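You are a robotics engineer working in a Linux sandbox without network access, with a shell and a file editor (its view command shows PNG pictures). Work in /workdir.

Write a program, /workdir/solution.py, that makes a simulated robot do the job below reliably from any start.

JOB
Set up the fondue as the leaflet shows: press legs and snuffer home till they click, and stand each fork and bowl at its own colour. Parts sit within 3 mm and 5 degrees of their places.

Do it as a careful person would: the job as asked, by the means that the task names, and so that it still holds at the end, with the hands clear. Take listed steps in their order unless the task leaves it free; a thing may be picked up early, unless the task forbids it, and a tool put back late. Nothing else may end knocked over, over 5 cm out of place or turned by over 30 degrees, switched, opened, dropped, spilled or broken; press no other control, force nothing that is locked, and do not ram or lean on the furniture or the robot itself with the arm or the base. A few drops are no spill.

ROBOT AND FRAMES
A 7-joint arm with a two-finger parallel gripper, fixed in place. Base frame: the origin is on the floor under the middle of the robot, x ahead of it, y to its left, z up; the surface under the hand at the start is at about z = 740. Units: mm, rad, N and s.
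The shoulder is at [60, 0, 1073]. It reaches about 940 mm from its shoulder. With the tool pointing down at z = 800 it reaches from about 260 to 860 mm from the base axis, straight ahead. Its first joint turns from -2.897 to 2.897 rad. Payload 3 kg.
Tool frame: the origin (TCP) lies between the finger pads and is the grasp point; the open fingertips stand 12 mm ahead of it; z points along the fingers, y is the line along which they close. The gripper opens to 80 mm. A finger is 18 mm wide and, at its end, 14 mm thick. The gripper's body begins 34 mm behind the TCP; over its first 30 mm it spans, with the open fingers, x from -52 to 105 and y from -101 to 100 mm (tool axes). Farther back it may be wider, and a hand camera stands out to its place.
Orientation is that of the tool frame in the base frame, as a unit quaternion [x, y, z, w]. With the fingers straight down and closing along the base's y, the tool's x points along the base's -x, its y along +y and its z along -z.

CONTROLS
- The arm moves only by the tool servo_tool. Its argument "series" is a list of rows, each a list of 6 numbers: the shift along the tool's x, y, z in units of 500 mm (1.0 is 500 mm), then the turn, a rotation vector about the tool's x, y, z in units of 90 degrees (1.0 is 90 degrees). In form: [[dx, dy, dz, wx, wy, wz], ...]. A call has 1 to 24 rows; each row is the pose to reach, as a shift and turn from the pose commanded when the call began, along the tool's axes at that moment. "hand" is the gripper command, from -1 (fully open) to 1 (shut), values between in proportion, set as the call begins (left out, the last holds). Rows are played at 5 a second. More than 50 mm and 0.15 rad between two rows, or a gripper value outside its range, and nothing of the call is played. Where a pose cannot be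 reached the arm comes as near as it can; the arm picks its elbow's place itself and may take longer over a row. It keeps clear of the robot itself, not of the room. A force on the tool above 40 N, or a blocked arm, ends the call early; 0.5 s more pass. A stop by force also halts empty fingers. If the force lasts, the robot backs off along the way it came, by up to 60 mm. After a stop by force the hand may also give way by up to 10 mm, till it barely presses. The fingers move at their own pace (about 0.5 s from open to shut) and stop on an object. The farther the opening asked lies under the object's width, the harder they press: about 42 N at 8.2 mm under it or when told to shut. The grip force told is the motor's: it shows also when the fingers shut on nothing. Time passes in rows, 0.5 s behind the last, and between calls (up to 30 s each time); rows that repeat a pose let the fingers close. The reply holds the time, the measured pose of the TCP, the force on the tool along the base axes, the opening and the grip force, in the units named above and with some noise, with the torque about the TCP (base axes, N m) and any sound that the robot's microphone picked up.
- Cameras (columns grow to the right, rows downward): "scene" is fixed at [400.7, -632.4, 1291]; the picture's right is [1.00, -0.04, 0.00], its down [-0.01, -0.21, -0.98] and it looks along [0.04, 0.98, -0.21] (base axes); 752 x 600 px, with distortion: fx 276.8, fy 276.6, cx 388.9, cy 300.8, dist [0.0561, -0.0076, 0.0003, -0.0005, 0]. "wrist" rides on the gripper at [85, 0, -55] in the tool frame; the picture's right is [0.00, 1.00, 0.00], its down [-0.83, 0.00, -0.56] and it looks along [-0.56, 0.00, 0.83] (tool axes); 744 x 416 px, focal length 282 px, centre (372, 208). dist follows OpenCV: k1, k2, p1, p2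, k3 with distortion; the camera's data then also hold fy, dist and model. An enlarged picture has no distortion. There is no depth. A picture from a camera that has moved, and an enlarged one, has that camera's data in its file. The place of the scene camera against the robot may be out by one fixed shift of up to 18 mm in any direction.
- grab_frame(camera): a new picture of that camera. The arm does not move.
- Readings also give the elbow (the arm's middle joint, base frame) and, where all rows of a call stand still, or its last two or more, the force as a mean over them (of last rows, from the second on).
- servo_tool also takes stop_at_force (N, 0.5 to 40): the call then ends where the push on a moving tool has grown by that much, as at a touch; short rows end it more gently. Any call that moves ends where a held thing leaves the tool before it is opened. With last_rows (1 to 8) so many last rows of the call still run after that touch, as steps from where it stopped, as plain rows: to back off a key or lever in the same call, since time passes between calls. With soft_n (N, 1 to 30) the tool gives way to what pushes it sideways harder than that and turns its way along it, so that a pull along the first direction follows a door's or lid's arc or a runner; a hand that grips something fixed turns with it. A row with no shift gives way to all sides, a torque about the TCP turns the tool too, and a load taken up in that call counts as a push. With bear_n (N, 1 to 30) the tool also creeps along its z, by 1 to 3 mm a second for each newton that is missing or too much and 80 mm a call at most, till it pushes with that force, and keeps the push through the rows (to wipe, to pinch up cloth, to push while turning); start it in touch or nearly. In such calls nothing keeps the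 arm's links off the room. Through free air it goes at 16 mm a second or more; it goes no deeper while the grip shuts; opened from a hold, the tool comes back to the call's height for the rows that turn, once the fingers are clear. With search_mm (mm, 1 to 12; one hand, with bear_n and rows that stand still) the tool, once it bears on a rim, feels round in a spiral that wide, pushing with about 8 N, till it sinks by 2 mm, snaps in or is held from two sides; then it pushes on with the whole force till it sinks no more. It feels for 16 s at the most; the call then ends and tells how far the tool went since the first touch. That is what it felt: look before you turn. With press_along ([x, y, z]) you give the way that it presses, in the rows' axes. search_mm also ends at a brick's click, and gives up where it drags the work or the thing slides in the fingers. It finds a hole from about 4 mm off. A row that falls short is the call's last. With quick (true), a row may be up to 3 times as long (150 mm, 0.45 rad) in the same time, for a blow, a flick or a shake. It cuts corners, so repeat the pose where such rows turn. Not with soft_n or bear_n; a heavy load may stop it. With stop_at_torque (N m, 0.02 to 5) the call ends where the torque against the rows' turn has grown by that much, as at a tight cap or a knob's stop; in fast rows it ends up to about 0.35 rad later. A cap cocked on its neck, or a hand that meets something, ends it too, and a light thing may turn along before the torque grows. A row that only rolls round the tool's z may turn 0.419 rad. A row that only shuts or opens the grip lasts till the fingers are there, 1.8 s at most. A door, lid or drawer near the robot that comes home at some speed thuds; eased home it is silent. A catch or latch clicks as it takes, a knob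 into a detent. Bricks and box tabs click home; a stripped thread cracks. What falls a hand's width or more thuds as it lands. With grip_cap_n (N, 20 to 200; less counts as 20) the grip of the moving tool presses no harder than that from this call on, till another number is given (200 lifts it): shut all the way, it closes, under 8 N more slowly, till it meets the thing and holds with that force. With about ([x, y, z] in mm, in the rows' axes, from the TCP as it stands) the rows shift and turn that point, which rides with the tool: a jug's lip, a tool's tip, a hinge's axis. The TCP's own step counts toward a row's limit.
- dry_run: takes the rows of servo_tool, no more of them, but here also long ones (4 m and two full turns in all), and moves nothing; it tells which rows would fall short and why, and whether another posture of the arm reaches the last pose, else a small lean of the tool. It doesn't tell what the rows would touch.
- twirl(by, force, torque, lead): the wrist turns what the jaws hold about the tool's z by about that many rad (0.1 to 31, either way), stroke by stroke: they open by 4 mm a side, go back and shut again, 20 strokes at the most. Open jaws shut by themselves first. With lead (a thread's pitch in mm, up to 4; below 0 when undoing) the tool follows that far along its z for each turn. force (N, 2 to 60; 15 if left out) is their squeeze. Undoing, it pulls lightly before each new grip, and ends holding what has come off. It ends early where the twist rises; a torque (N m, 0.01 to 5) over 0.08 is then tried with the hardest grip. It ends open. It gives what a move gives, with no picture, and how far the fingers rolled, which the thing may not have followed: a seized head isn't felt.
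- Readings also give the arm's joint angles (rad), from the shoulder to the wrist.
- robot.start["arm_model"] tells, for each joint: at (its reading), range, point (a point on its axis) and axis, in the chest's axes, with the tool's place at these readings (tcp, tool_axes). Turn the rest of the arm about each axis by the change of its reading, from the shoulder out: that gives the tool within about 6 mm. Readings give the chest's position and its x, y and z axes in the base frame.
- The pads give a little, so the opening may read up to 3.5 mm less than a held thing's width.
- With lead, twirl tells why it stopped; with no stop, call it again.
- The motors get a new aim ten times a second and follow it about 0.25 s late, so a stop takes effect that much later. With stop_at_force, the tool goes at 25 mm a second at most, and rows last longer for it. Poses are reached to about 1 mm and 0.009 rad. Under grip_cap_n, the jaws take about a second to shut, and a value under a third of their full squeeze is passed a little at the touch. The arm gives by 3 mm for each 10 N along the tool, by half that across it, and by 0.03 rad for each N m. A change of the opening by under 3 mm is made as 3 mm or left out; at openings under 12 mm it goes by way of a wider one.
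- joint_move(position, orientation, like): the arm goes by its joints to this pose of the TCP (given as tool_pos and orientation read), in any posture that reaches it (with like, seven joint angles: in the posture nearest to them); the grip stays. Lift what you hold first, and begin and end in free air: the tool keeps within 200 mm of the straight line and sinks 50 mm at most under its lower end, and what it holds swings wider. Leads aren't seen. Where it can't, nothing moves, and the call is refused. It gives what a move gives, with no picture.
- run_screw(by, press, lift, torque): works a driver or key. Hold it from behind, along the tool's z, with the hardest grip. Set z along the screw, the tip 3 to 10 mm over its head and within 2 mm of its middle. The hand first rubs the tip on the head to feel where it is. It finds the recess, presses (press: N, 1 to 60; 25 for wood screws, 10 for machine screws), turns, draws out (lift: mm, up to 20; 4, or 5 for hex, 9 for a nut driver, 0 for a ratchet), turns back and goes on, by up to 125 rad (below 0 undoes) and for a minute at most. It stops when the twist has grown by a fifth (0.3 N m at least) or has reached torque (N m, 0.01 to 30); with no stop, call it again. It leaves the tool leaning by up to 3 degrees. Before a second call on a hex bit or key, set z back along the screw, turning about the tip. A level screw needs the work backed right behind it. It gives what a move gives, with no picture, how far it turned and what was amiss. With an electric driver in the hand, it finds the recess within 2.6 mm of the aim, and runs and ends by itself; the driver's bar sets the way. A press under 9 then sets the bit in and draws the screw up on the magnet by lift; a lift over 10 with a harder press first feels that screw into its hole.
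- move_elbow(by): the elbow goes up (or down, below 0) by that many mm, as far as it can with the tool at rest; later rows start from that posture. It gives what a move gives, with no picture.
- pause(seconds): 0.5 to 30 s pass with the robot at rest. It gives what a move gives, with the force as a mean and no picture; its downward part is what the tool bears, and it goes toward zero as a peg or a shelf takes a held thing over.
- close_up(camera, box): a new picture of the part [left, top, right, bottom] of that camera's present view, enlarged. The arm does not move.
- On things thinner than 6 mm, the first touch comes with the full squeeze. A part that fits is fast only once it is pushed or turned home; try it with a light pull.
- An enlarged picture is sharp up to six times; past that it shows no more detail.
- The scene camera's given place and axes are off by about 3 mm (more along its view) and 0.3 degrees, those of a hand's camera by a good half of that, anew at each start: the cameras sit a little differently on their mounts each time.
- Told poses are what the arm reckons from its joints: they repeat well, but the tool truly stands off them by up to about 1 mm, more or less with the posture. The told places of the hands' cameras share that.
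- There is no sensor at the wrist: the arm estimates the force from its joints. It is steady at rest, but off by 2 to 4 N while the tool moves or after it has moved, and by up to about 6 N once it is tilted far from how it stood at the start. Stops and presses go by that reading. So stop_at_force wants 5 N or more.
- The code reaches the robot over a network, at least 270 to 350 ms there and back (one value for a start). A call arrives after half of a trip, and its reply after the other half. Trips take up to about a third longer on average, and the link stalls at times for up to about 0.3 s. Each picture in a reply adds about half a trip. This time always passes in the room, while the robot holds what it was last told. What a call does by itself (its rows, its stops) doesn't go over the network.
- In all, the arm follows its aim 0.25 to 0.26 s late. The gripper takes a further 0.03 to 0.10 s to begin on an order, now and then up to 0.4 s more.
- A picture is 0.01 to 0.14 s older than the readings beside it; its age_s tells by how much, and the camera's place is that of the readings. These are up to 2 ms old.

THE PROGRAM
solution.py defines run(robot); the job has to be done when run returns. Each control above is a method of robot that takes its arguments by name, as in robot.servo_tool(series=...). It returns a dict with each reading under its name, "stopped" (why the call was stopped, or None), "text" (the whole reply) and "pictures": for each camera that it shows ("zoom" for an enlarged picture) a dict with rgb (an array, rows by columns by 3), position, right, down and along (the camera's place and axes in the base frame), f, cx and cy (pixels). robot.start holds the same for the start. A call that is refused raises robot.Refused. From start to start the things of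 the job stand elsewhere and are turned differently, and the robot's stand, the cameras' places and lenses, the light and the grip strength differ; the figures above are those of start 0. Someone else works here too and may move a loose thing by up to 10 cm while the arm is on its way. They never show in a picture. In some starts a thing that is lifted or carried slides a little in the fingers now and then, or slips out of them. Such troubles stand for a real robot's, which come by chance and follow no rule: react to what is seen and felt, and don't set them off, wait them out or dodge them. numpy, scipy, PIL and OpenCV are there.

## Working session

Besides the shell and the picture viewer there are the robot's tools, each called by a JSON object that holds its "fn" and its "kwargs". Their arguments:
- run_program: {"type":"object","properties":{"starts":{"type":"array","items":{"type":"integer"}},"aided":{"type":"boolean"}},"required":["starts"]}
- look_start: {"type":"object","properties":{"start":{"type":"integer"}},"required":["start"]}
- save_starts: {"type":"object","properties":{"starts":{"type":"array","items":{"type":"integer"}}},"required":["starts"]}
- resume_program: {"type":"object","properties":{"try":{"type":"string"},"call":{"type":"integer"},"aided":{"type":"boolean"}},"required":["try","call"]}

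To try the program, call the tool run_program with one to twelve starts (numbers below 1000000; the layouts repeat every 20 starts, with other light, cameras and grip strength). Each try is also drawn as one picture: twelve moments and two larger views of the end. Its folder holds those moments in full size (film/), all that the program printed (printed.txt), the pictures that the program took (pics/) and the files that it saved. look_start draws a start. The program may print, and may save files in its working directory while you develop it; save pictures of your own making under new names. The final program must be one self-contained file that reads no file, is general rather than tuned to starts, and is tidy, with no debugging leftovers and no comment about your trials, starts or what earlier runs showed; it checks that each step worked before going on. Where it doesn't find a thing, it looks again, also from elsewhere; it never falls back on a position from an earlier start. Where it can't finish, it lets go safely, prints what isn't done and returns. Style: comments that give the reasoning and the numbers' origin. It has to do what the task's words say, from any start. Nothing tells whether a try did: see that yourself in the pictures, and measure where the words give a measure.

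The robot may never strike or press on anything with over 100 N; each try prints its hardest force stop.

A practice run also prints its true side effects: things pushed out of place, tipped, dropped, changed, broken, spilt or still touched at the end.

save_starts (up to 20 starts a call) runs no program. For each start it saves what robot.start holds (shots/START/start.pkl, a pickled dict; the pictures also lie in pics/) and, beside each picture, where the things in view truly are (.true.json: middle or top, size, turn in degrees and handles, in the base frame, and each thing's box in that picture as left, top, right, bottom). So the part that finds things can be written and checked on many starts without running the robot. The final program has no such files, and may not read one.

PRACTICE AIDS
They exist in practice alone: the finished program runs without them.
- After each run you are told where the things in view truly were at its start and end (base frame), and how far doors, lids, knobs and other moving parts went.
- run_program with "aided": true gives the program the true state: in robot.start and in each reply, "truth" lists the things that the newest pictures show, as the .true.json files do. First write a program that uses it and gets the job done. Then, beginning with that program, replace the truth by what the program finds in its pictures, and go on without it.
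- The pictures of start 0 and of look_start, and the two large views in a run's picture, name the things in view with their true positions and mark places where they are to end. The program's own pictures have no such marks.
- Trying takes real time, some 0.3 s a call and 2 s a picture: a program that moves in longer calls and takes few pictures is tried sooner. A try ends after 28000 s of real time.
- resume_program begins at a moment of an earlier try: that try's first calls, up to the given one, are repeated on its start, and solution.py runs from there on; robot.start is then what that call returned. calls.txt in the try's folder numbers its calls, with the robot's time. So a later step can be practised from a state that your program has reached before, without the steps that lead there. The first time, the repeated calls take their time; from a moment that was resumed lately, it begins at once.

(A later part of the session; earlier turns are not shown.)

```bash
cd /workdir; cat src/e_scene.py
```

```text
# ---------------------------------------------------------------------------------------------
# The parts, how each is held, and what is known of them
# ---------------------------------------------------------------------------------------------

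# tool: its pose in the part's frame; width: of what is pinched; opening: for coming down over it.
Grip = namedtuple("Grip", "cost tool width opening")
ROUND = 48  # how many turns about its axis are tried for a part that may stand any way round


def flank_grips(height, width, opening, tilts, outs=(0,), cost=0.0):
    """Grips across a round part's axis, the first tilt being the best. `out` draws the hand back
    from the axis: for room beside the stove, or for the fingertips over a part that lies flat."""
    return [Grip(cost + abs(tilt - tilts[0]) / 20 + out / 8,
                 tool_pose((-np.sign(tilt) * out, 0, height), 0, tilt * DEG), width, opening)
            for tilt in tilts for out in outs if tilt or not out]


def wall_grips(radius, height, width, opening, bearings, flare=0):
    """Grips from above along the wall of a part that is too wide for the fingers."""
    return [Grip(abs(a - bearings[0]) / 40,
                 spin(a * DEG) @ pose((radius, 0, height), turn((0, flare * DEG, 0)))
                 @ tool_pose((0, 0, 0), side * DEG), width, opening)
            for a in bearings for side in (90, -90)]


class Part(Thing):
    """base, offset: its seat, as the thing that carries it and the place on that (board's axes).
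    entry: how far above the seat it first meets that thing. folds: in how many ways it fits.
    rest: its height as it is laid out; girth: its axis's height if it can lie on its side."""

    def __init__(self, name, shape, base, offset, entry, grips, folds=ROUND, clicks=False,
                 rest=TRAY, girth=None):
        super().__init__(name, shape)
        self.base, self.offset, self.entry, self.grips = base, np.array(offset), entry, grips
        self.folds, self.clicks, self.rest, self.girth = folds, clicks, rest, girth
        self.stands_free = shape.solids[0, 4] > 20  # it has a wide foot
        self.spins = np.array([spin(2 * np.pi * i / folds) for i in range(folds)])
        # How it looks as it is laid out, after a fall, and in the hand.
        self.packed, self.loose, self.in_hand = shape.sought(), shape.sought(), shape
        self.untouched = True  # it rests as it was laid out, so its height and tilt are known
        self.last_pose, self.clicked, self.done = None, False, False
        self.disproved, self.failed_picks = [], []
        self.needs = [base] if isinstance(base, Part) else []
        # How it may be off on its seat (see fit), and the point about which it turns there.
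        self.play, self.pivot = (2, 2, 0.7, 0.02, 0.02, 0.03), shape.probe

    def lose(self):
        if self.pose is not None:
            self.last_pose, self.pose, self.done = self.pose, None, False


def make_parts(board, tubes, coasters):
    """The parts in the leaflet's order. Forks and bowls are taken from the far end of their rows,
    so that none has to be carried over one that stands already."""
    burner = Part("burner", BURNER, board, UP * DECK, 6,
                  flank_grips(23, 56, 74, (0, 15, -15, 30, -30, 45, -45)), girth=28)
    snuffer = Part("snuffer", SNUFFER, burner, UP * 26, 9,
                   flank_grips(25.5, 16, 36, (0,)) + flank_grips(27.5, 16, 36, (12, -12), cost=1)
                   + flank_grips(13, 56, 72, (0, 15, -15, 30, -30, 45, -45), cost=2), clicks=True)
    leg_grips = (flank_grips(64, 13, 28, (0, 12, -12, 24, -24, 36, -36))
                 + flank_grips(58, 13, 28, (-45, 45, -60), (8.5,), cost=2))
    legs = [Part(f"leg {i + 1}", LEG, board, socket + UP * 21, 8, leg_grips, clicks=True, girth=6.5)
            for i, socket in enumerate(SOCKETS)]
    for leg in legs:
        leg.packed = LEG_IN_CUP
    ring = Part("ring", RING, board, UP * 97, 8, wall_grips(62, 10, 22, 34, (0, 20, -20)),
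                folds=4, rest=RAILS)
    ring.needs = legs
    pot = Part("pot", POT, ring, UP * 3, 6,
               wall_grips(63.9, 68, 3.4, 24, (90, 65, 115, 40, 140), flare=3), folds=2)
    # With the camera on the handle's side, it looks down along the upright fork at the tube.
    # In the rack the handles are 19 mm apart, so an opening of 17.5 centres a finger between them.
    fork_grips = (flank_grips(174, 12, 17.5, (-70, -62), (2, 8.5))
                  + flank_grips(174, 12, 15, (-70,), (2,), cost=2))
    forks = [Part(f"{colour} fork", fork_shape(colour), board, place + UP * DECK, 55, fork_grips,
                  rest=24, girth=6) for colour, place in tubes]
    for fork in forks:
        fork.packed = fork.loose = fork_shape(fork.shape.colour, lies=True).sought()
        fork.in_hand = HELD_FORK
        fork.play, fork.pivot = (1, 1, 0.3, 0.06, 0.06, 0.01), UP * 27
    bowl_grips = flank_grips(29, 56, 68, (30, 24), (4,)) + flank_grips(29, 56, 68, (-46,), (4,), 1)
    bowls = [Part(f"{colour} bowl", bowl_shape(colour), board, place + UP * DECK, 6, bowl_grips)
             for colour, place in coasters]
    return [burner, snuffer, *legs, ring, pot, *forks, *bowls]


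# How far a pose may be off (see fit): on a known level face, or resting in any way.
ROUGH = (5, 5, 4, 1e-4, 1e-4, 0.04)
LEVEL = (3, 3, 0.5, 0.003, 0.003, 0.05)
ASKEW = (3, 3, 4, 0.1, 0.1, 0.1)
MATCH, SURE = 0.45, 0.66  # the least score of a true match, and one that no false match reaches


class Scene:
    """What is known about the table."""

    def __init__(self, shoulder):
        self.shoulder = shoulder
        self.board, self.parts, self.fittings = Thing("board", BOARD), [], []
        self.floor_spots = []  # where wide parts stood on a tray's bare floor

    @property
    def forks(self):
        return self.parts[8:14]

    def things(self, but=None):
        return [thing for thing in (self.board, *self.parts, *self.fittings)
                if thing.pose is not None and thing is not but]

    def relief(self, but=None):
        """A part that is being looked for still counts where it was last."""
        lost = [Thing(part.name, part.shape, part.last_pose) for part in self.parts
                if part.last_pose is not None]
        return Relief(self.board.pose, self.things(but) + lost, self.shoulder)

    def seat(self, part, like=None):
        """Where the part belongs; of the ways it fits there, the one nearest to `like`."""
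        axes = self.board.pose[:3, :3]
        if like is not None:
            angle = turn_vector(axes.T @ upright(like)[:3, :3])[2]
            off = 0 if part.folds == ROUND else wrapped(angle, 2 * np.pi / part.folds)
            axes = axes @ turn(UP * (angle - off))
        return pose(part.base.pose[:3, 3] + self.board.pose[:3, :3] @ part.offset, axes)

    def vacant_spots(self, part):
        """Poses on the trays at which the part can stand now."""
        return [T for T in self.floor_spots if part.stands_free and not any(
            norm(other.hull[:, :2] - T[:2, 3], axis=1).min() < 45 for other in self.things())]

    def shift(self, thing, T):
        """Gives a thing a new pose; what has been set on it goes along."""
        for part in self.parts:
            if part.done and part.base is thing:
                self.shift(part, T @ inv(thing.pose) @ part.pose)
        thing.pose = T

    def refined(self, views, thing, T, spread, shape=None, frame=None):
        """The thing's pose near T, and its score in the last view."""
        shape = shape or thing.shape
        frame = pose(carried(T, shape.probe)) if frame is None else frame
        others = [other for other in self.things(thing)
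                  if not (shape is LEG_IN_CUP and other.shape is CUP)
                  and any(view.overlapping([other], carried(T, shape.hull)) for view in views)]
        T = match(views, shape, T, spread, others, frame)
        return T, score(views[-1], shape, T, others)

    def gone(self, view, place):
        """A waiting part near this place that the view should show but doesn't, or None."""
        for part in self.parts:
            if (part.stands_free and not part.done and part.pose is not None
                    and norm((part.middle - place)[:2]) < 200):
                shape, T, others = part.shape, part.pose, self.things(part)
                shown = view.shows(carried(T, shape.outline(T, view, others)[0]))
                if (shown.sum() > 0.7 * len(shape.outline(T, view)[0]) and
                        scores(view, shape, T, stacked(grid(4, 1)), 1, others).max() < MATCH / 2):
                    return part
        return None

    def ruled_out(self, part, T):
        """Whether the part can't be at T: something else is there, or a look has disproved it."""
        axis = carried(T, np.outer(np.linspace(0.1, 0.9, 9), UP * part.shape.height))
        return (axis[:, 2].min() < self.board.pose[2, 3] - 3
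                or any(other.shape.holds(carried(inv(other.pose), axis), 2).mean() > 0.3
                       for other in self.things(part) if other.shape is not CUP)
                or any(norm(axis[4] - place) < 12 for place in part.disproved))

    def postures(self, part, anyhow):
        """The ways in which the part may rest, as poses with its probe over the origin."""
        table, yaw = self.board.pose[2, 3], bearing(self.board.pose[:3, 0])
        floors = [TRAY / 2, DECK] if anyhow else []
        turns = np.arange(0, 360, 7.5) * DEG
        spins = [0] if part.folds == ROUND else turns[:ROUND // part.folds:2]
        if part.entry > 20:  # a fork cannot stand on its tines
            found = [lying(yaw + a, table + part.rest)
                     for a in (turns if anyhow else np.arange(-102, -77, 4) * DEG)]
        else:
            found = [spin(yaw + a, UP * (table + z)) for a in spins for z in {part.rest, *floors}]
        if anyhow:
            found += [spin(yaw + a, UP * self.seat(part)[2, 3]) for a in spins]
        if part.girth:
            found += [lying(a, table + z + part.girth) for a in turns for z in floors]
        return [shifted(T, -carried(T, part.shape.probe) * (1, 1, 0)) for T in found]

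    def candidates(self, view, part, centre, reach, anyhow):
        """Likely poses of the part within reach of centre, with their scores, the best first."""
        shape = part.loose if anyhow else part.packed
        view = view.without(t for t in self.things(part) if anyhow or t.shape is not CUP)
        found = [self.refined([view], part, T, ASKEW if anyhow else LEVEL, shape)
                 for T in sweep(view, shape, self.postures(part, anyhow), centre, reach,
                                3.3 if anyhow else 2.5, 6)]
        return sorted(((T, value) for T, value in found if view.frames(carried(T, shape.hull))
                       and not self.ruled_out(part, T)), key=lambda f: -f[1])


def colour_cast(views, board):
    """How grey looks in this light: most of what lies on either side of the board is grey tray."""
    points = carried(board, [(side * x, y, TRAY) for side in (-1, 1) for x in range(185, 400, 8)
                             for y in range(-140, 130, 8)])
    colours = 1 + np.vstack([view.image[view.index(view.pixels(points[view.shows(points)]))]
                             for view in views])
    return np.median(colours / colours.mean(1, keepdims=True), 0)


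def places_by_colour(views, board, places, spots, colours):
    """Pairs each colour with the place on the board whose spots show the most of it."""
    votes = np.zeros((len(places), len(colours)))
    for view in views:
        for i, place in enumerate(places):
            at = view.index(view.pixels(carried(board, place + spots)))
            votes[i] += [np.mean(view.painted(colour)[at] > 0) for colour in colours]
    return [(colours[k], places[i]) for i, k in zip(*linear_sum_assignment(-votes))]


def calibrated(views, board, told_mount):
    """The board's pose and the camera's true mount that best explain all views. In each view the
    board is first fitted freely; its edges' pixels there are what is to be explained."""
    seen = []
    for view in views:
        T = match([view], BOARD, board, (4, 4, 4, 0.01, 0.01, 0.02), (), board)
        T = fit([view], BOARD, T, (6, 6, 6, 0.03, 0.03, 0.03), (), T, (1.5, 0.8))
        points = BOARD.outline(T, view, most=100)[0]
        points = points[view.shows(carried(T, points))]
        if score(view, BOARD, T) > 0.7 * MATCH:
            seen.append((view, points, view.pixels(carried(T, points))))

    def unpacked(x):
        # The mount is good to about 1.5 mm and 0.003 rad; the board lies level.
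        return (shifted(board, 10 * x[:3]) @ spin(0.05 * x[3]),
                told_mount @ pose(1.5 * x[4:7], turn(0.003 * x[7:])))

    def misses(x):
        T, mount = unpacked(x)
        out = [x]
        for view, points, pixels in seen:
            view.remount(mount)
            # All of a view's points share the error of the arm's pose, about half a pixel.
            out.append((view.pixels(carried(T, points)) - pixels).ravel()
                       / (0.5 * np.sqrt(len(points) / 4)))
        return np.concatenate(out)

    return unpacked(least_squares(misses, np.zeros(10)).x)
```

```bash
cd /workdir; sed -n 1,420p src/f_job.py
```

```text
# ---------------------------------------------------------------------------------------------
# The job
# ---------------------------------------------------------------------------------------------

HOVER = 70  # from this far above a grip, the part is in the middle of the wrist camera's picture
HIGH = TABLE + 380  # joint moves sink 50 mm at most, and the leaflet's top is 280 over the table
JUMP = 1.0  # the cost of changing the arm's posture
AWKWARD = 10  # a plan that costs more than this comes very near a joint's limit or another thing

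# tool: its pose in the part's frame; pick, place: the tool at both ends; way: the carry between
# (empty for righting a fork); relay: whether it ends on a tray instead of at the seat.
Plan = namedtuple("Plan", "cost grip tool pick way place relay", defaults=[None] * 6)


def course(plan):
    return [plan.pick, *plan.way, plan.place]


def leave(part, grip):
    """How far the hand rises until its fingertips, at most 15 mm under the TCP, clear the part."""
    return part.shape.height - grip.tool[2, 3] + 25


def load(part, tool, gap):
    """The hand and the part in it, as points in the tool frame."""
    return np.vstack([HAND, finger_points(gap), carried(inv(tool), part.shape.hull)])


def across_points(tool):
    """Whether the fingers close within 12 degrees of a fork's y axis."""
    return abs(tool[0, 1]) < 0.2


class Job:
    def __init__(self, robot):
        self.arm = Arm(robot)
        self.chain, self.scene = self.arm.chain, Scene(self.arm.chain.shoulder)
        self.board = self.scene.board
        self.held = None  # the pose of the part in the fingers, in the tool frame
        self.taken_from = None  # that part's pose when it was taken
        self.way_back = []  # the carry that led to where the hand is, reversed
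        self.trim = 0.0  # how far towards the tool's x a fork has to seem to lean to be plumb

    # -- Getting about -------------------------------------------------------------------------

    def staging(self, T):
        """A pose high over T, at a distance from the shoulder where the arm has postures to
        choose from."""
        out = (carried(T, (0, 0, -207)) - self.chain.shoulder) * (1, 1, 0)
        return at_height(shifted(T, unit(out) * np.clip(norm(out), 400, 560) - out), HIGH)

    def arrival(self, relief, start, onward=(), shunned=()):
        """The cost of coming to start in a posture that lasts through the onward poses, and the
        joint move (pose, posture) that is needed for it, if any."""
        def way_from(T):
            return [T, *relief.travel(T, start), *onward]

        def allowed(q):
            return np.all([np.ones(len(q)), *(norm(q - old, axis=1) > 0.4 for old in shunned)], 0)

        chain, now, cost = self.chain, self.arm.joints[None], np.inf
        if allowed(now)[0]:
            cost = strain(chain.follow(now, way_from(self.arm.aim), relief)[1])[0]
        if cost > JUMP:
            # Postures that suit the way's end are followed backwards to its beginning.
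            way = way_from(self.staging(start))
            q, slack = chain.postures(way[-1][None], 64, relief, varied=True)
            q, least = chain.follow(q, way[::-1], relief)
            q = q[(slack >= 0) & (least >= 0) & allowed(q)]
            if len(q):
                # Postures far from the joints' middles tend to leave no way on afterwards.
                costs = (JUMP + strain(chain.follow(q, way, relief)[1])
                         + 0.03 * abs(q - now).sum(1) + 0.15 * abs(q[:, 0]))
                if costs.min() < cost:
                    return costs.min(), (way[0], q[costs.argmin()])
        return cost, None

    def ascend(self, relief):
        """Up into free air, since joint moves don't heed the room. Close to the shoulder the
        present posture may not get there straight: it steps aside, or goes back as it came."""
        arm, here, back = self.arm, self.arm.aim, self.way_back
        self.way_back = []
        down = tool_pose(here[:3, 3], bearing(here[:3, 1]) - 90 * DEG)
        axis = pose(self.chain.shoulder)
        asides = [self.staging(axis @ spin(a) @ inv(axis) @ T)
                  for T in (here, down) for a in (0, 0.4, -0.4, 0.8, -0.8)]
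        for top in (HIGH,) if back else (HIGH, HIGH - 50, HIGH - 100):
            for aside in (*asides, here):
                way = relief.travel(here, at_height(aside, top))
                if (self.chain.follow(arm.joints[None], [here, *way], relief)[1][0] >= 0
                        and arm.reaches(way)):
                    return arm.travel(way)
        if not back:
            raise Mishap("the arm finds no way up")
        arm.travel(back)
        return self.ascend(relief)

    def go(self, goal, onward=()):
        """Takes the empty hand to goal. The robot's own dry run has the last word on a way; and a
        joint move may be refused, or end in another posture than was asked."""
        arm, relief, shunned = self.arm, self.scene.relief(), []
        for _ in range(6):
            cost, jump = self.arrival(relief, goal, onward, shunned)
            if np.isinf(cost):
                break
            if jump:
                self.ascend(relief)
                try:
                    arm.jump(*jump)
                except arm.robot.Refused:
                    shunned.append(jump[1])
                    continue
            way = relief.travel(arm.aim, goal)
            slack = self.chain.follow(arm.joints[None], [arm.aim, *way, *onward], relief)[1]
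            if strain(slack)[0] < cost + 2 and arm.reaches([*way, *onward]):
                self.way_back = []
                return arm.travel(way)
            shunned += [arm.joints, jump[1]] if jump else [arm.joints]
        raise Mishap("the arm finds no posture for it")

    def pose_costs(self, relief, poses, gap, floor=TRAY):
        """For each tool pose, what it costs in room for the hand and in strain on the arm."""
        costs = relief.tightness(poses, gap, floor)
        # The fingers close about level, and point down or sideways.
        costs[(abs(poses[:, 2, 1]) > 0.3) | (poses[:, 2, 2] > -0.15)] = np.inf
        free = np.isfinite(costs)
        if free.any():
            slack = self.chain.postures(poses[free], 8, relief)[1].reshape(-1, 8).max(1)
            costs[free] += 0.5 * strain(slack)
        return costs

    def look_at(self, target, distance, facing=None, tilt=-20):
        """Points the wrist camera at the target, if possible from this distance, towards this
        bearing and with this tilt of the tool in degrees (at -34 it looks straight down)."""
        relief, poses, costs = self.scene.relief(), [], []
        for a in np.arange(0, 360, 15) * DEG:
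            for change in (0, -12, 12, 24):
                T = tool_pose(target, a, (tilt + change) * DEG)
                # A little before the picture's middle, as the fingers hide its far side.
                poses.append(shifted(T, target - carried(T @ self.arm.mount,
                                                         (0, -0.12 * distance, distance))))
                costs.append(abs(change) / 20 + (0.4 * apart(T, self.arm.aim)[1] if facing is None
                                                 else 2 * abs(wrapped(a - facing))))
        poses = np.array(poses)
        costs, best = costs + self.pose_costs(relief, poses, 80), (np.inf, 0)
        for i in np.argsort(costs)[:10]:
            if costs[i] < best[0]:
                best = min(best, (costs[i] + self.arrival(relief, poses[i])[0], i))
        if best[0] > AWKWARD and distance < 380:
            return self.look_at(target, distance + 60, facing, tilt)
        if np.isinf(best[0]):
            raise Mishap("there is no place to look from")
        return self.go(poses[best[1]])

    # -- Finding things ------------------------------------------------------------------------

    def board_in(self, view):
        """The board's pose, or None: first its round edge, then the turn at which the rest fits."""
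        ahead = view.eye + view.camera[:3, 2] * (TABLE - view.eye[2]) / view.camera[2, 2]
        best = (None, 1.2 * MATCH)
        for T in sweep(view, BOARD_EDGE, [pose(UP * TABLE)], ahead, 400, 4, 3):
            T = max((T @ spin(a * DEG) for a in range(0, 360, 3)),
                    key=lambda T: scores(view, BOARD, T, stacked(grid(8, 2.7)), 2.7).max())
            best = max(best, self.scene.refined([view], self.board, T, ROUGH), key=lambda f: f[1])
        return best[0]

    def find_board(self):
        """Looks from where the arm stands, then from high up in a fan of directions."""
        for degrees in (None, 25, 0, 50, -25, 75, -50):
            if degrees is not None:
                a = degrees * DEG
                T = tool_pose(self.chain.shoulder * (1, 1, 0) + 450 * heading(a) + UP * HIGH,
                              a, -12 * DEG)
                with suppress(self.arm.robot.Refused):
                    self.arm.jump(T, (a, -0.2, 0, 2.1, 0, 0.9, 0))
            self.board.pose = self.board_in(self.arm.view())
            if self.board.pose is not None:
                return
        raise Mishap("the board is nowhere to be seen")

    def look_at_board(self, side=0):
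        self.look_at(self.board.middle + UP * 60, 300, bearing(self.board.pose[:3, 1]) + side)

    def find_board_again(self):
        for side in (0, 1, -1):
            self.look_at_board(side)
            view = self.arm.view()
            if self.see_base(view, self.board) > MATCH:
                return
            if (T := self.board_in(view)) is not None:
                self.scene.shift(self.board, T)

    def study_board(self):
        """Views from four sides give the camera's mount, the board's pose and its colours. They
        are taken anew if the board is moved between them."""
        ahead = bearing(self.board.pose[:3, 1])
        for _ in range(3):
            views = []
            for side, tilt in ((0, -32), (75, -8), (0, 8), (-75, -8)):
                self.look_at(self.board.middle, 250, ahead + side * DEG, tilt)
                views.append(self.arm.view())
            self.board.pose, value = self.scene.refined(views, self.board, self.board.pose, ROUGH)
            if min(value, self.see_base(views[0], self.board)) > 0.7 * MATCH:
                break
            self.find_board_again()
        self.board.pose, self.arm.mount = calibrated(views, self.board.pose, self.arm.told_mount)
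        self.arm.cast = colour_cast(views, self.board.pose)
        for view in views:
            view.cast = self.arm.cast
        tubes = places_by_colour(views, self.board.pose, TUBES, np.vstack(
            [circle(0, 0, 75, 7.2, 8)[0], np.outer((50, 56, 62), UP)]), FORK_COLOURS)
        coasters = places_by_colour(views, self.board.pose, COASTERS,
                                    circle(0, 0, 25, 31.2, 24)[0], BOWL_COLOURS)
        self.scene.parts = make_parts(self.board, tubes, coasters)

    def pick_out(self, view, part, centre, reach, anyhow):
        """The part's pose, or None, and the view that shows it. Up to three doubtful matches are
        enlarged and searched again, which tells the part from a rim or a shadow."""
        doubts = []
        for T, value in self.scene.candidates(view, part, centre, reach, anyhow):
            if value > SURE:
                return T, view
            place = carried(T, part.shape.probe)
            if value > MATCH / 2 and len(doubts) < 3 and all(norm(place - d) > 20 for d in doubts):
                doubts.append(place)
                enlarged = self.arm.view(np.vstack([carried(T, part.shape.hull),
                                                    circle(*place, 50, 8)[0]]))
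                found = self.scene.candidates(enlarged, part, place, 28, anyhow)
                if found and found[0][1] > 1.1 * MATCH:
                    return found[0][0], enlarged
        return None, view

    def hunt(self, parts, centre, reach, anyhow=False):
        """Looks over a round patch, from one side after another, until the parts are found. Gives
        the view that showed the last of them."""
        centre, facing = np.r_[centre[:2], self.board.pose[2, 3] + CLUTTER], None
        for _ in range(2 if anyhow else 3):
            self.look_at(centre, 1.5 * reach, facing)
            facing, whole = bearing(-self.arm.tool[:3, 0]) + 120 * DEG, self.arm.view()
            for part in [part for part in parts if part.pose is None]:
                part.pose, view = self.pick_out(whole, part, centre, reach, anyhow)
                part.untouched = not anyhow
                if part.pose is not None and part.untouched and part.packed is LEG_IN_CUP:
                    self.scene.fittings.append(Thing("cup", CUP, part.pose))
            if all(part.pose is not None for part in parts):
                break
        return view

    def survey(self):
        """The parts lie on two trays, one on either side of the board."""
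        stove, table_ware = self.scene.parts[:8], self.scene.parts[8:]
        for parts, side in ((table_ware[::-1], -1), (stove[::-1], 1)):
            self.hunt(parts, carried(self.board.pose, (310 * side, -20, 0)), 220)
        self.scene.floor_spots = [part.pose for part in stove if part.pose is not None
                                  and part.shape in (BURNER, SNUFFER, POT)]
        # The legs are all alike: the nearest is taken first, which frees the others.
        legs = [part for part in stove if part.shape is LEG and part.pose is not None]
        for leg, T in zip(legs, sorted((leg.pose for leg in legs), key=lambda T: norm(T[:2, 3]))):
            leg.pose = T

    def find(self, part):
        """Looks for a part that was moved or dropped: near its last place, then everywhere; in
        each patch first resting as it was laid out, then in any way."""
        patches = [(carried(self.board.pose, (x, y, 0)), 190) for x, y in (
            (250, -60), (-250, -60), (400, 80), (-400, 80), (0, 0))]
        if part.last_pose is not None:
            last = carried(part.last_pose, part.shape.probe)
            patches = [(last, 135), *sorted(patches, key=lambda patch: norm(patch[0] - last))]
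            if norm(last[:2] - self.scene.seat(part)[:2, 3]) < 30:
                part.pose = self.scene.seat(part, part.last_pose)
                with suppress(Mishap):
                    self.look_at(part.middle, 190, tilt=-8)
                    self.check(part, lambda part: False)
                    part.last_pose = None
                    return True
        part.pose, part.disproved = None, []
        for (centre, reach), anyhow in product(patches, (False, True)):
            for _ in range(3):
                with suppress(Mishap):
                    view = self.hunt([part], centre, reach, anyhow)
                    if part.pose is not None and self.confirm(part, view):
                        part.last_pose = None
                        return True
                if part.pose is None:
                    break
                part.disproved.append(part.middle)
                part.pose = None
        print(f"{part.name}: it is nowhere to be seen")
        return False

    def confirm(self, part, first):
        """A second view, across the first, gives the part's height and tilt, or disproves it."""
        self.look_at(part.middle, 190, bearing(first.camera[:3, 2]) + 90 * DEG, -8)
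        views = [first, self.arm.view(np.vstack([part.hull - 20 * UP, part.hull + 20 * UP]))]
        ray = unit(part.middle - first.eye)
        across = unit(np.cross(ray, first.camera[:3, 0]))
        T, value = self.scene.refined(
            views, part, part.pose, (1.5, 1.5, 10, 0.1, 0.1, 0.05), part.loose,
            pose(carried(part.pose, part.shape.probe), np.c_[across, np.cross(ray, across), ray]))
        if part.untouched:
            level = self.scene.refined(views, part, part.pose, LEVEL, part.loose)
            part.untouched = level[1] > value - 0.05
            T, value = level if part.untouched else (T, value)
        if value > MATCH:
            part.pose = T
        return value > MATCH

    # -- One part's cycle ----------------------------------------------------------------------

    def plan(self, part, target):
        """The cheapest grip, turn at the start and turn at the target, with the carry between."""
        relief, best = self.scene.relief(part), Plan(np.inf)
        floor = min(TRAY, part.hull[:, 2].min() - self.board.pose[2, 3])
        for grip in sorted(part.grips, key=lambda grip: grip.cost):
            if grip.cost > best.cost - 0.3:
                break
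            picks, places = (T @ part.spins @ grip.tool for T in (part.pose, target))
            costs = self.pose_costs(relief, picks, grip.opening, floor)
            if np.isinf(costs).all():
                continue
            costs += [0.1 * apart(T, self.arm.aim)[1]
                      + sum(apart(T, old)[1] < 0.4 for old in part.failed_picks) for T in picks]
            cosines = (np.einsum("iab,jab->ij", picks[:, :3, :3], places[:, :3, :3]) - 1) / 2
            costs = (costs[:, None] + self.pose_costs(relief, places, grip.width + 8)
                     + grip.cost + 0.3 * np.arccos(np.clip(cosines, -1, 1)))
            cloud = load(part, grip.tool, grip.width)
            for trial in range(16):
                i, j = np.unravel_index(costs.argmin(), costs.shape)
                if not costs[i, j] < best.cost - 0.3 or (trial > 5 and best.grip):
                    break
                carries = relief.carries(picks[i], places[j], cloud, leave(part, grip))
                for effort, way in carries[:4]:
                    if costs[i, j] + effort < best.cost - 0.3:
                        plan = Plan(0, grip, part.spins[i] @ grip.tool, picks[i], way, places[j])
                        cost = (costs[i, j] + effort + self.arrival(
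                            relief, shifted(plan.pick, UP * HOVER), course(plan))[0])
                        if cost < best.cost:
                            best = plan._replace(cost=cost)
                near = [np.cos(2 * np.pi * (np.arange(part.folds) - k) / part.folds) > 0.85
                        for k in (i, j)]
                costs[np.ix_(*near)] = np.inf
        return best

    def replan(self, part, plan):
        """The carry from here on, and its end, for a part that has slid in the fingers."""
        arm, relief, tool = self.arm, self.scene.relief(part), inv(self.held)
        places = plan.place @ inv(plan.tool) @ part.spins @ tool
        costs = (self.pose_costs(relief, places, plan.grip.width + 8)
                 + [3 * apart(T, plan.place)[1] for T in places])
        for place in places[np.argsort(costs)[:min(np.isfinite(costs).sum(), 10)]]:
            for _, way in relief.carries(arm.aim, place, load(part, tool, arm.gap),
                                         leave(part, plan.grip)):
                if self.chain.follow(arm.joints[None], [arm.aim, *way, place], relief)[1][0] >= 0:
                    return plan._replace(tool=tool, way=way, place=place)
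        raise Mishap("it has slid too far in the fingers")

    def relay(self, part, bound):
        """A plan for setting the part down where another has left room, if that carry and the one
        from there to the seat both cost less than bound."""
        now, spots = part.pose, []
        for spot in self.scene.vacant_spots(part):
            part.pose = spot
            spots.append((self.plan(part, self.scene.seat(part)).cost, spot))
        part.pose = now
        for cost, spot in sorted(spots, key=lambda option: option[0]):
            if cost < bound:
                plan = self.plan(part, spot)
                if plan.cost < bound:
                    return plan._replace(relay=True)
        return None

    def righting_plan(self, part):
        """A grip from above on the end of a fork in its tube, best across the line through its
        points. Where a neighbour leaves no room for that, another grip serves to turn that line
        along the row of tubes, so that the fork can lean across the row."""
        relief, best = self.scene.relief(part), Plan(np.inf)
        if lean(part.pose) > 5.6 * DEG:  # it can lean so far only across that line
            part.pose = part.pose @ spin(wrapped(bearing(part.pose[2]) + 90 * DEG, np.pi))
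        seat = self.scene.seat(part, part.pose)
        outwards = bearing(seat[:3, :3].T @ (seat[:3, 3] - self.board.middle))
        turned = seat @ spin(wrapped(outwards + 90 * DEG, np.pi))
        for angle in np.add.outer((0, 10, -10, 45, -45, 90), (0, 180)).ravel() * DEG:
            tool = tool_pose(UP * 201, angle)
            grip = Grip(abs(np.sin(angle)) * 6 if across_points(tool) else 6, tool, 12, 24)
            pick, place = part.pose @ tool, (seat if across_points(tool) else turned) @ tool
            hidden = ~in_sight(carried(seat, np.outer(range(60, 210, 10), UP)),
                               carried(place, CAMERA), self.scene.things(part))
            cost = (grip.cost + 0.1 * apart(pick, self.arm.aim)[1] + 3 * hidden.mean()
                    + self.pose_costs(relief, np.array([pick, place]), grip.opening).sum())
            if cost < best.cost:
                cost += self.arrival(relief, shifted(pick, UP * HOVER), [pick, place])[0]
            if cost < best.cost:
                best = Plan(cost, grip, tool, pick, [], place)
        return best

    def take(self, part, plan):
        """Looks from above and again from between the fingers, since it may have been moved. So
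        may a neighbour, into the hand's way."""
        arm, views = self.arm, []

        def seen(shape, doubt, least, enlarged=False):
            views.append(arm.view(part.hull if enlarged else None))
            if self.in_tube(part):
                return self.seen_at_seat(part, views)
            T, value = self.scene.refined(
                views, part, part.pose, doubt * np.array(LEVEL if part.untouched else ASKEW),
                LEG_IN_CUP if part.untouched and part.shape is LEG else shape)
            part.pose = T if value > least else part.pose
            return value > least or not enlarged and seen(shape, doubt, 0.9 * least, True)

        self.go(shifted(plan.pick, UP * HOVER), course(plan))
        if not seen(part.shape, 1, MATCH):
            raise Lost("it is not where it was")
        if not part.failed_picks and (other := self.scene.gone(views[0], plan.pick[:3, 3])):
            other.lose()
            self.find(other)
            raise Mishap(f"the {other.name} beside it has been moved")
        arm.correct(shifted(part.pose @ plan.tool, UP * HOVER), 1.2)
```

```bash
cd /workdir; sed -n 420,800p src/f_job.py
```

```text
        arm.correct(shifted(part.pose @ plan.tool, UP * HOVER), 1.2)
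        for by, pace in ((HOVER - 25, 15), (25, 3)):
            goal = arm.aim[2, 3] - by
            if arm.lower(by, pace, hand=hand_for(plan.grip.opening)):
                if arm.aim[2, 3] - goal > 7 or by > 25:
                    raise Lost("the fingers met something")
                arm.rise(1)
        if not seen(part.in_hand, 0.5, 0.7 * MATCH):
            raise Lost("it is not between the fingers")
        arm.correct(at_height(part.pose @ plan.tool, arm.tool[2, 3]), 0.9)
        self.pinch(part, plan)

    def pinch(self, part, plan):
        arm = self.arm
        arm.fingers(0)
        if not -4 < arm.gap - plan.grip.width < 2 or arm.gap < 0.8:
            raise Lost(f"the fingers closed to {arm.gap:.0f} mm")
        # The fingers centre the part between them.
        self.held, self.taken_from = inv(arm.tool) @ part.pose, part.pose
        self.held[1, 3] -= (self.held @ plan.tool)[1, 3]
        part.untouched = part.clicked = False

    def lift(self, part, plan):
        """Rises to the carry's height, and gives the plan that suits the part as it then hangs.
        A fork that droops is seen end-on, which hides how far it does. So it is laid back, which
        turns it level between the pads. Glare on its handle can feign a droop every time, so from
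        the fourth grip on only the closer look over its tube counts."""
        arm, before = self.arm, carried(self.held, part.shape.hull)
        arm.move([at_height(arm.aim, plan.way[0][2, 3])], 15)
        if part not in self.scene.forks or len(part.failed_picks) < 3:
            self.see_slid(part)
        if norm(carried(self.held, part.shape.hull) - before, axis=1).max() < 6:
            return plan
        if part in self.scene.forks:
            self.set_down(part, plan.pick[2, 3], plan.grip.opening)
            part.pose = self.taken_from
            raise Mishap("it has slid in the fingers")
        plan = self.replan(part, plan)
        arm.move(plan.way[:1], 15)
        return plan

    def bring(self, part, plan):
        """Up, across and down are separate calls, because the arm cuts corners within one."""
        arm = self.arm
        arm.move(plan.way[1:], 30)
        above = arm.aim[2, 3] - plan.place[2, 3] - part.entry - 12
        if above > 4 and arm.lower(above, 10):
            arm.rise(8)

    def see_held(self, view, part, guesses=()):
        """Measures how the part sits in the fingers, and gives the score. Their pads fix it across
        the gap; along them it may have slid and pitched, but that has to match clearly better to
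        be believed. With guesses, a slide is all that is looked for."""
        others, frame, shape = self.scene.things(part), view.tool, part.in_hand
        close, wide = (1, 0.4, 1, 0.01, 0.015, 0.01), (3, 0.5, 4, 0.03, 0.06, 0.04)
        found = [match([view], shape, frame @ self.held, close, others, frame),
                 *(match([view], shape, T, wide, others, frame)
                   for T in (frame @ self.held, *guesses))]
        values = np.array([score(view, shape, T, others) for T in found])
        best = (values - [0.08 + 0.004 * min(apart(T, found[0])[0], 25) if i else 0
                          for i, T in enumerate(found)]).argmax()
        if values[best] > 0.8 * MATCH and (best or not guesses):
            self.held = inv(frame) @ found[best]
        part.pose = frame @ self.held
        return values[best]

    def see_slid(self, part):
        """As see_held, but in a whole picture, which shows the part however far it has slid."""
        view = self.arm.view()
        return self.see_held(view, part, slides(view, part.in_hand, view.tool @ self.held,
                                                self.scene.things(part)))

    def see_base(self, view, base):
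        """Measures a thing that carries others anew, since even the board slides under a few
        newtons, and gives the score."""
        T, value = self.scene.refined([view], base, base.pose, (1.5, 1.5, 0.4, 1e-4, 1e-4, 0.004))
        if value > 0.7 * MATCH:
            self.scene.shift(base, T)
        return value

    def align(self, part, offset):
        """Brings the part to this offset from its seat. Part and seat are measured in the same
        picture, so most of the arm's and the camera's errors cancel."""
        arm, scene = self.arm, self.scene
        for _ in range(4):
            part.pose = arm.tool @ self.held
            around = carried(scene.seat(part), circle(0, 0, part.entry, 25, 8)[0])
            view = arm.view(np.vstack([part.hull, around]))
            # A shiny leg mirrors the board under it, and then scores below a usual match.
            if self.see_held(view, part) < MATCH and self.see_slid(part) < 0.6 * MATCH:
                raise Mishap("it can't be made out in the fingers")
            if self.see_base(view, part.base) < MATCH / 2:
                raise SeatLost("its seat is not where it was")
            goal = shifted(scene.seat(part, part.pose), offset)
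            distance, angle = apart(part.pose, at_height(goal, part.pose[2, 3]))
            arm.correct(goal @ inv(self.held), 0.55, self.held[:3, 3])
            if distance < 3 and angle < 2 * DEG:
                return

    def put(self, part):
        """Feels the part down into its seat and presses it home if it is one that clicks. Its foot
        is measured worst along the line of sight, so further tries aim nearer and farther."""
        arm = self.arm

        def above():
            return (arm.tool @ self.held)[2, 3] - self.scene.seat(part)[2, 3]

        for aside in (0, 1.3, -1.3, 0):
            self.align(part, UP * (part.entry + 10) + aside * np.cross(arm.tool[:3, 1], UP))
            clicks = arm.clicks
            # The arm gives 2 mm before it feels 7 N, so the aim lies under the seat.
            touched = arm.lower(above() + 6, 2)
            if part.clicks and above() < part.entry - 1.5:
                for force in (20, 33):
                    if arm.clicks == clicks:
                        arm.lower(above() + 18, 2, force)
            part.clicked = arm.clicks > clicks
            if part.clicked if part.clicks else touched and above() < 3:
                return
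            if touched and above() < part.entry - 20:
                # So deep in its tube, a fork meets only the floor: it has slid down in the fingers.
                self.held = inv(arm.tool) @ shifted(arm.tool @ self.held, -above() * UP)
                return
            arm.rise(part.entry + 10 - above(), 10)
        raise Mishap("it does not go into its seat")

    def tip_over(self, part):
        """A fork that is let go from the side nearly always topples onto its tube's rim, across
        the line through its two points. A little lean chooses the side with more room."""
        foot = at_height(self.arm.tool @ self.held, self.scene.seat(part)[2, 3] + 0.5)
        tops = np.array([carried(fork.pose if self.in_tube(fork) else self.scene.seat(fork),
                                 UP * 210) for fork in self.scene.forks if fork is not part])
        goal = max((foot @ pose(axes=turn((angle * DEG, 0, 0))) for angle in (-2, 2)),
                   key=lambda T: norm(tops - carried(T, UP * 210), axis=1).min())
        self.arm.move([goal @ inv(self.held)], 4)

    def centre_fork(self, part, plan):
        """Lifts a fork that is held by its end off the tube's floor, and holds it plumb in the
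        tube's middle. From its end, only its place across the gap can be seen well."""
        arm, like = self.arm, plan.place @ inv(plan.tool)
        arm.rise(2)
        for angle in (0.012, 0.0035, 0.0035, 0.0035):
            goal = shifted(self.scene.seat(part, like), UP * 1.5)
            goal[:3, :3] = turn(-self.trim * arm.tool[:3, 1]) @ goal[:3, :3]
            arm.correct(goal @ inv(self.held), 0.8, self.held[:3, 3], angle)
            part.pose = arm.tool @ self.held
            view = arm.view(part.hull)
            self.see_base(view, self.board)
            like = part.pose = self.scene.refined(
                [view], part, part.pose, (0.1, 0.4, 0.5, 0.01, 1e-3, 1e-3), frame=view.tool)[0]
            self.held = inv(view.tool) @ part.pose
            if (norm((part.pose - self.scene.seat(part))[:2, 3]) < 1.2
                    and norm((arm.tool @ self.held - goal)[:3, 2]) < 0.0035):
                break

    def followed_pad(self, part):
        """Opens the fingers in two steps. Gives the direction in which the fork leans after a pad,
        or None if it stays clear of both."""
        arm = self.arm
        for opening in (17, 22):
            if abs(arm.gap - opening) > 2:
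                arm.fingers(opening)
            if not self.seen_at_seat(part, [self.seat_view(part)]):
                raise Lost("it is not between the fingers")
            x, y, _ = carried(inv(arm.tool) @ part.pose, UP * 201)
            if abs(y) > (arm.gap - 12) / 2 - 0.8 and abs(x) < 8:
                return np.sign(y) * unit(arm.tool[:3, 1] * (1, 1, 0))
        return None

    def balance(self, part):
        """A toppled fork leans by 6 degrees, more than the task allows. It stays on its points
        only within some 0.3 degrees of plumb, and only if it is set down: a fall of 1 mm rocks it
        over. If it follows a pad when they open, the hand shifts to over its points, and the pads
        close to 1 mm more than its handle, which stands it up again. Along the pads its lean is
        known only to some 0.3 degrees, so each fall that way shifts the next aim the other way."""
        arm = self.arm
        arm.move([shifted(arm.aim, (self.scene.seat(part) - part.pose)[2, 3] * UP - 0.8 * UP)], 1)
        self.let_go(part, 17)
        side = self.followed_pad(part)
        for _ in range(12):
            if side is not None:
                past_points = (arm.tool[:3, 3] - part.pose[:3, 3]) @ side
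                arm.play([shifted(arm.aim, -side * np.clip(past_points, 0.6, 2))] * 2,
                         hand=hand_for(13))
                side = self.followed_pad(part)
        fall = part.pose[:3, 2] @ arm.tool[:3, 0]
        if abs(fall) > DEG:
            self.trim = np.clip(self.trim - np.sign(fall) * 0.12 * DEG, -0.6 * DEG, 0.6 * DEG)

    def let_go(self, part, opening):
        part.pose, self.held = self.arm.tool @ self.held, None
        self.arm.fingers(opening)

    def withdraw(self, part, plan):
        self.arm.rise(leave(part, plan.grip), 15)
        self.way_back = plan.way[::-1]
        if np.isfinite(self.scene.relief().tightness(self.arm.tool[None], 80)[0]):
            self.arm.fingers(80)

    def is_home(self, part):
        """Within the task's 3 mm and 5 degrees, less what a measurement may be off. The probe,
        high on a fork's handle, tells one that stands from one that rests on its tube's rim."""
        seat, points = self.scene.seat(part, part.pose), [part.shape.middle, part.shape.probe]
        return (norm(carried(part.pose, points) - carried(seat, points), axis=1).max() < 2.7
                and apart(part.pose, seat)[1] < 4.5 * DEG)

    def in_tube(self, part):
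        if part.pose is None or part not in self.scene.forks:
            return False
        off = part.pose[:3, 3] - self.scene.seat(part)[:3, 3]
        return norm(off[:2]) < 9 and off[2] < part.entry and lean(part.pose) < 0.2

    def seat_view(self, part):
        """A picture of the part's seat, with room for a fork that leans."""
        around = carried(self.scene.seat(part), circle(0, 0, part.shape.height, 25, 8)[0])
        return self.arm.view(np.vstack([part.hull, around]))

    def seen_at_seat(self, part, views):
        """Whether the views show the part on its seat, well or askew. If so, notes its pose."""
        if part.base is self.board:
            self.see_base(views[-1], self.board)
        seat = self.scene.seat(part, part.pose)
        T, value = self.scene.refined(views, part, seat, part.play,
                                      frame=pose(carried(seat, part.pivot)))
        if value > MATCH:
            part.pose = T
        return value > MATCH

    def check(self, part, suffices):
        """Looks at the part on its seat; where one view leaves doubt, a second one decides."""
        first = self.seat_view(part)
        if self.seen_at_seat(part, [first]) and (suffices(part) or self.in_tube(part)):
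            return suffices(part)
        self.look_at(part.middle, 190, bearing(first.camera[:3, 2]) + 90 * DEG, -8)
        if not self.seen_at_seat(part, [first, self.seat_view(part)]):
            raise Lost("it is not at its seat")
        return suffices(part)

    def set_down(self, part, height, opening):
        """Lowers the tool to about this height, until the part stands, and lets go."""
        self.arm.lower(max(self.arm.aim[2, 3] - height, 0) + 10, 3)
        self.let_go(part, opening)

    def take_back(self, part, plan):
        """A part that is still held goes back the way it came, unless it stands in its tube."""
        arm = self.arm
        part.pose = arm.tool @ self.held
        if self.in_tube(part) or not plan.way:
            return self.let_go(part, plan.grip.opening)
        way = [plan.way[0], *subdivided(plan.way, 30, 0.12)]
        start = self.taken_from @ inv(self.held)
        back = way[np.argmin([apart(T, arm.aim)[0] for T in way])::-1]
        height = max(arm.aim[2, 3], way[0][2, 3] + start[2, 3] - plan.pick[2, 3])
        with suppress(Mishap):
            arm.move([at_height(arm.aim, height)], 15)
            arm.move([at_height(T, height) for T in (*back, start)], 30)
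            arm.correct(at_height(start, height), 0.55)
        return self.set_down(part, start[2, 3], plan.grip.opening)

    def recover(self, part, plan, mishap):
        """Leaves the hand empty and clear after a mishap."""
        arm = self.arm
        if self.held is not None and arm.gap > 0.8:
            with suppress(Mishap):
                self.take_back(part, plan)
        if self.held is not None:
            part.pose, self.held = arm.tool @ self.held, None
            part.lose()
        if isinstance(mishap, Lost):
            part.lose()
        if plan.grip:
            part.failed_picks.append(plan.pick)
            with suppress(Mishap):
                arm.fingers(max(plan.grip.opening, arm.gap))
                arm.rise(HOVER, 15)
                arm.fingers(80)
        if isinstance(mishap, SeatLost):
            with suppress(Mishap):
                self.find_board_again()
            self.review([other for other in part.needs if other is part.base])

    def place(self, part, plan):
        """From the grip to where the plan ends, and lets go there."""
        if plan.way:
            self.bring(part, plan)
            if plan.relay:
                return self.set_down(part, plan.place[2, 3], plan.grip.opening)
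            self.put(part)
        else:
            self.centre_fork(part, plan)
            if across_points(plan.tool):
                return self.balance(part)
        if part in self.scene.forks:
            self.tip_over(part)
        return self.let_go(part, plan.grip.width + 8)

    def install(self, part, suffices):
        """Goes through the cycle until the part's pose suffices. One that clicks has to have been
        heard, however well it seems to sit. One whose support isn't set up is left out."""
        for _ in range(10 if self.in_tube(part) else 6):
            plan = Plan(np.inf)
            try:
                if not all(other.done for other in part.needs):
                    return False
                if part.pose is None and not self.find(part):
                    return False
                if suffices(part) and (part.clicked or not part.clicks):
                    return True
                plan = (self.righting_plan(part) if self.in_tube(part)
                        else self.plan(part, self.scene.seat(part)))
                if plan.cost > AWKWARD:
                    plan = self.relay(part, plan.cost - 3) or plan
                if not plan.grip:
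                    print(f"{part.name}: no grip takes it to its seat")
                    part.lose()  # it gets a new look in the next round
                    return False
                self.take(part, plan)
                if plan.way:
                    plan = self.lift(part, plan)
                self.place(part, plan)
                self.withdraw(part, plan)
                if not plan.relay and self.check(part, suffices):
                    return True
            except (Mishap, self.arm.robot.Refused) as mishap:
                print(f"{part.name}: {mishap}")
                self.recover(part, plan, mishap)
        return False

    def review(self, parts):
        """Later work may have toppled a fork or nudged another part, so they are checked again
        from above. The hand ends there, clear of everything."""
        for part in parts:
            if part.done:
                try:
                    self.look_at_board()
                    part.done = self.check(part, self.is_home)
                except (Mishap, self.arm.robot.Refused):
                    part.lose()

    def work_through(self, parts, suffices):
        for part in parts:
            if not part.done:
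                part.done = self.install(part, suffices) and self.is_home(part)

    def finish(self):
        """Each step of the leaflet gets further rounds before the next one begins. All forks go
        into their tubes before any is righted, the last one first, as it has the most room."""
        stove, forks, bowls = self.scene.parts[:8], self.scene.forks, self.scene.parts[14:]
        for _ in range(3):
            for parts in [stove] * 2 + [forks] * 3 + [bowls] * 2:
                if all(part.done for part in parts):
                    continue
                if parts is forks:
                    self.work_through(forks, self.in_tube)
                    self.work_through(forks[::-1], self.is_home)
                    self.review(forks)
                else:
                    self.work_through(parts, self.is_home)
            self.review([*bowls, *forks, stove[-1]])
            if all(part.done for part in self.scene.parts):
                return


def run(robot):
    job = Job(robot)
    try:
        job.find_board()
        job.study_board()
        job.survey()
        job.finish()
    except (Mishap, robot.Refused) as mishap:
        print(f"Stopped: {mishap}")
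    missing = [part.name for part in job.scene.parts if not part.done]
    if missing or not job.scene.parts:
        print("Not set up:", ", ".join(missing) or "anything")
    else:
        print("The fondue is set up.")
```

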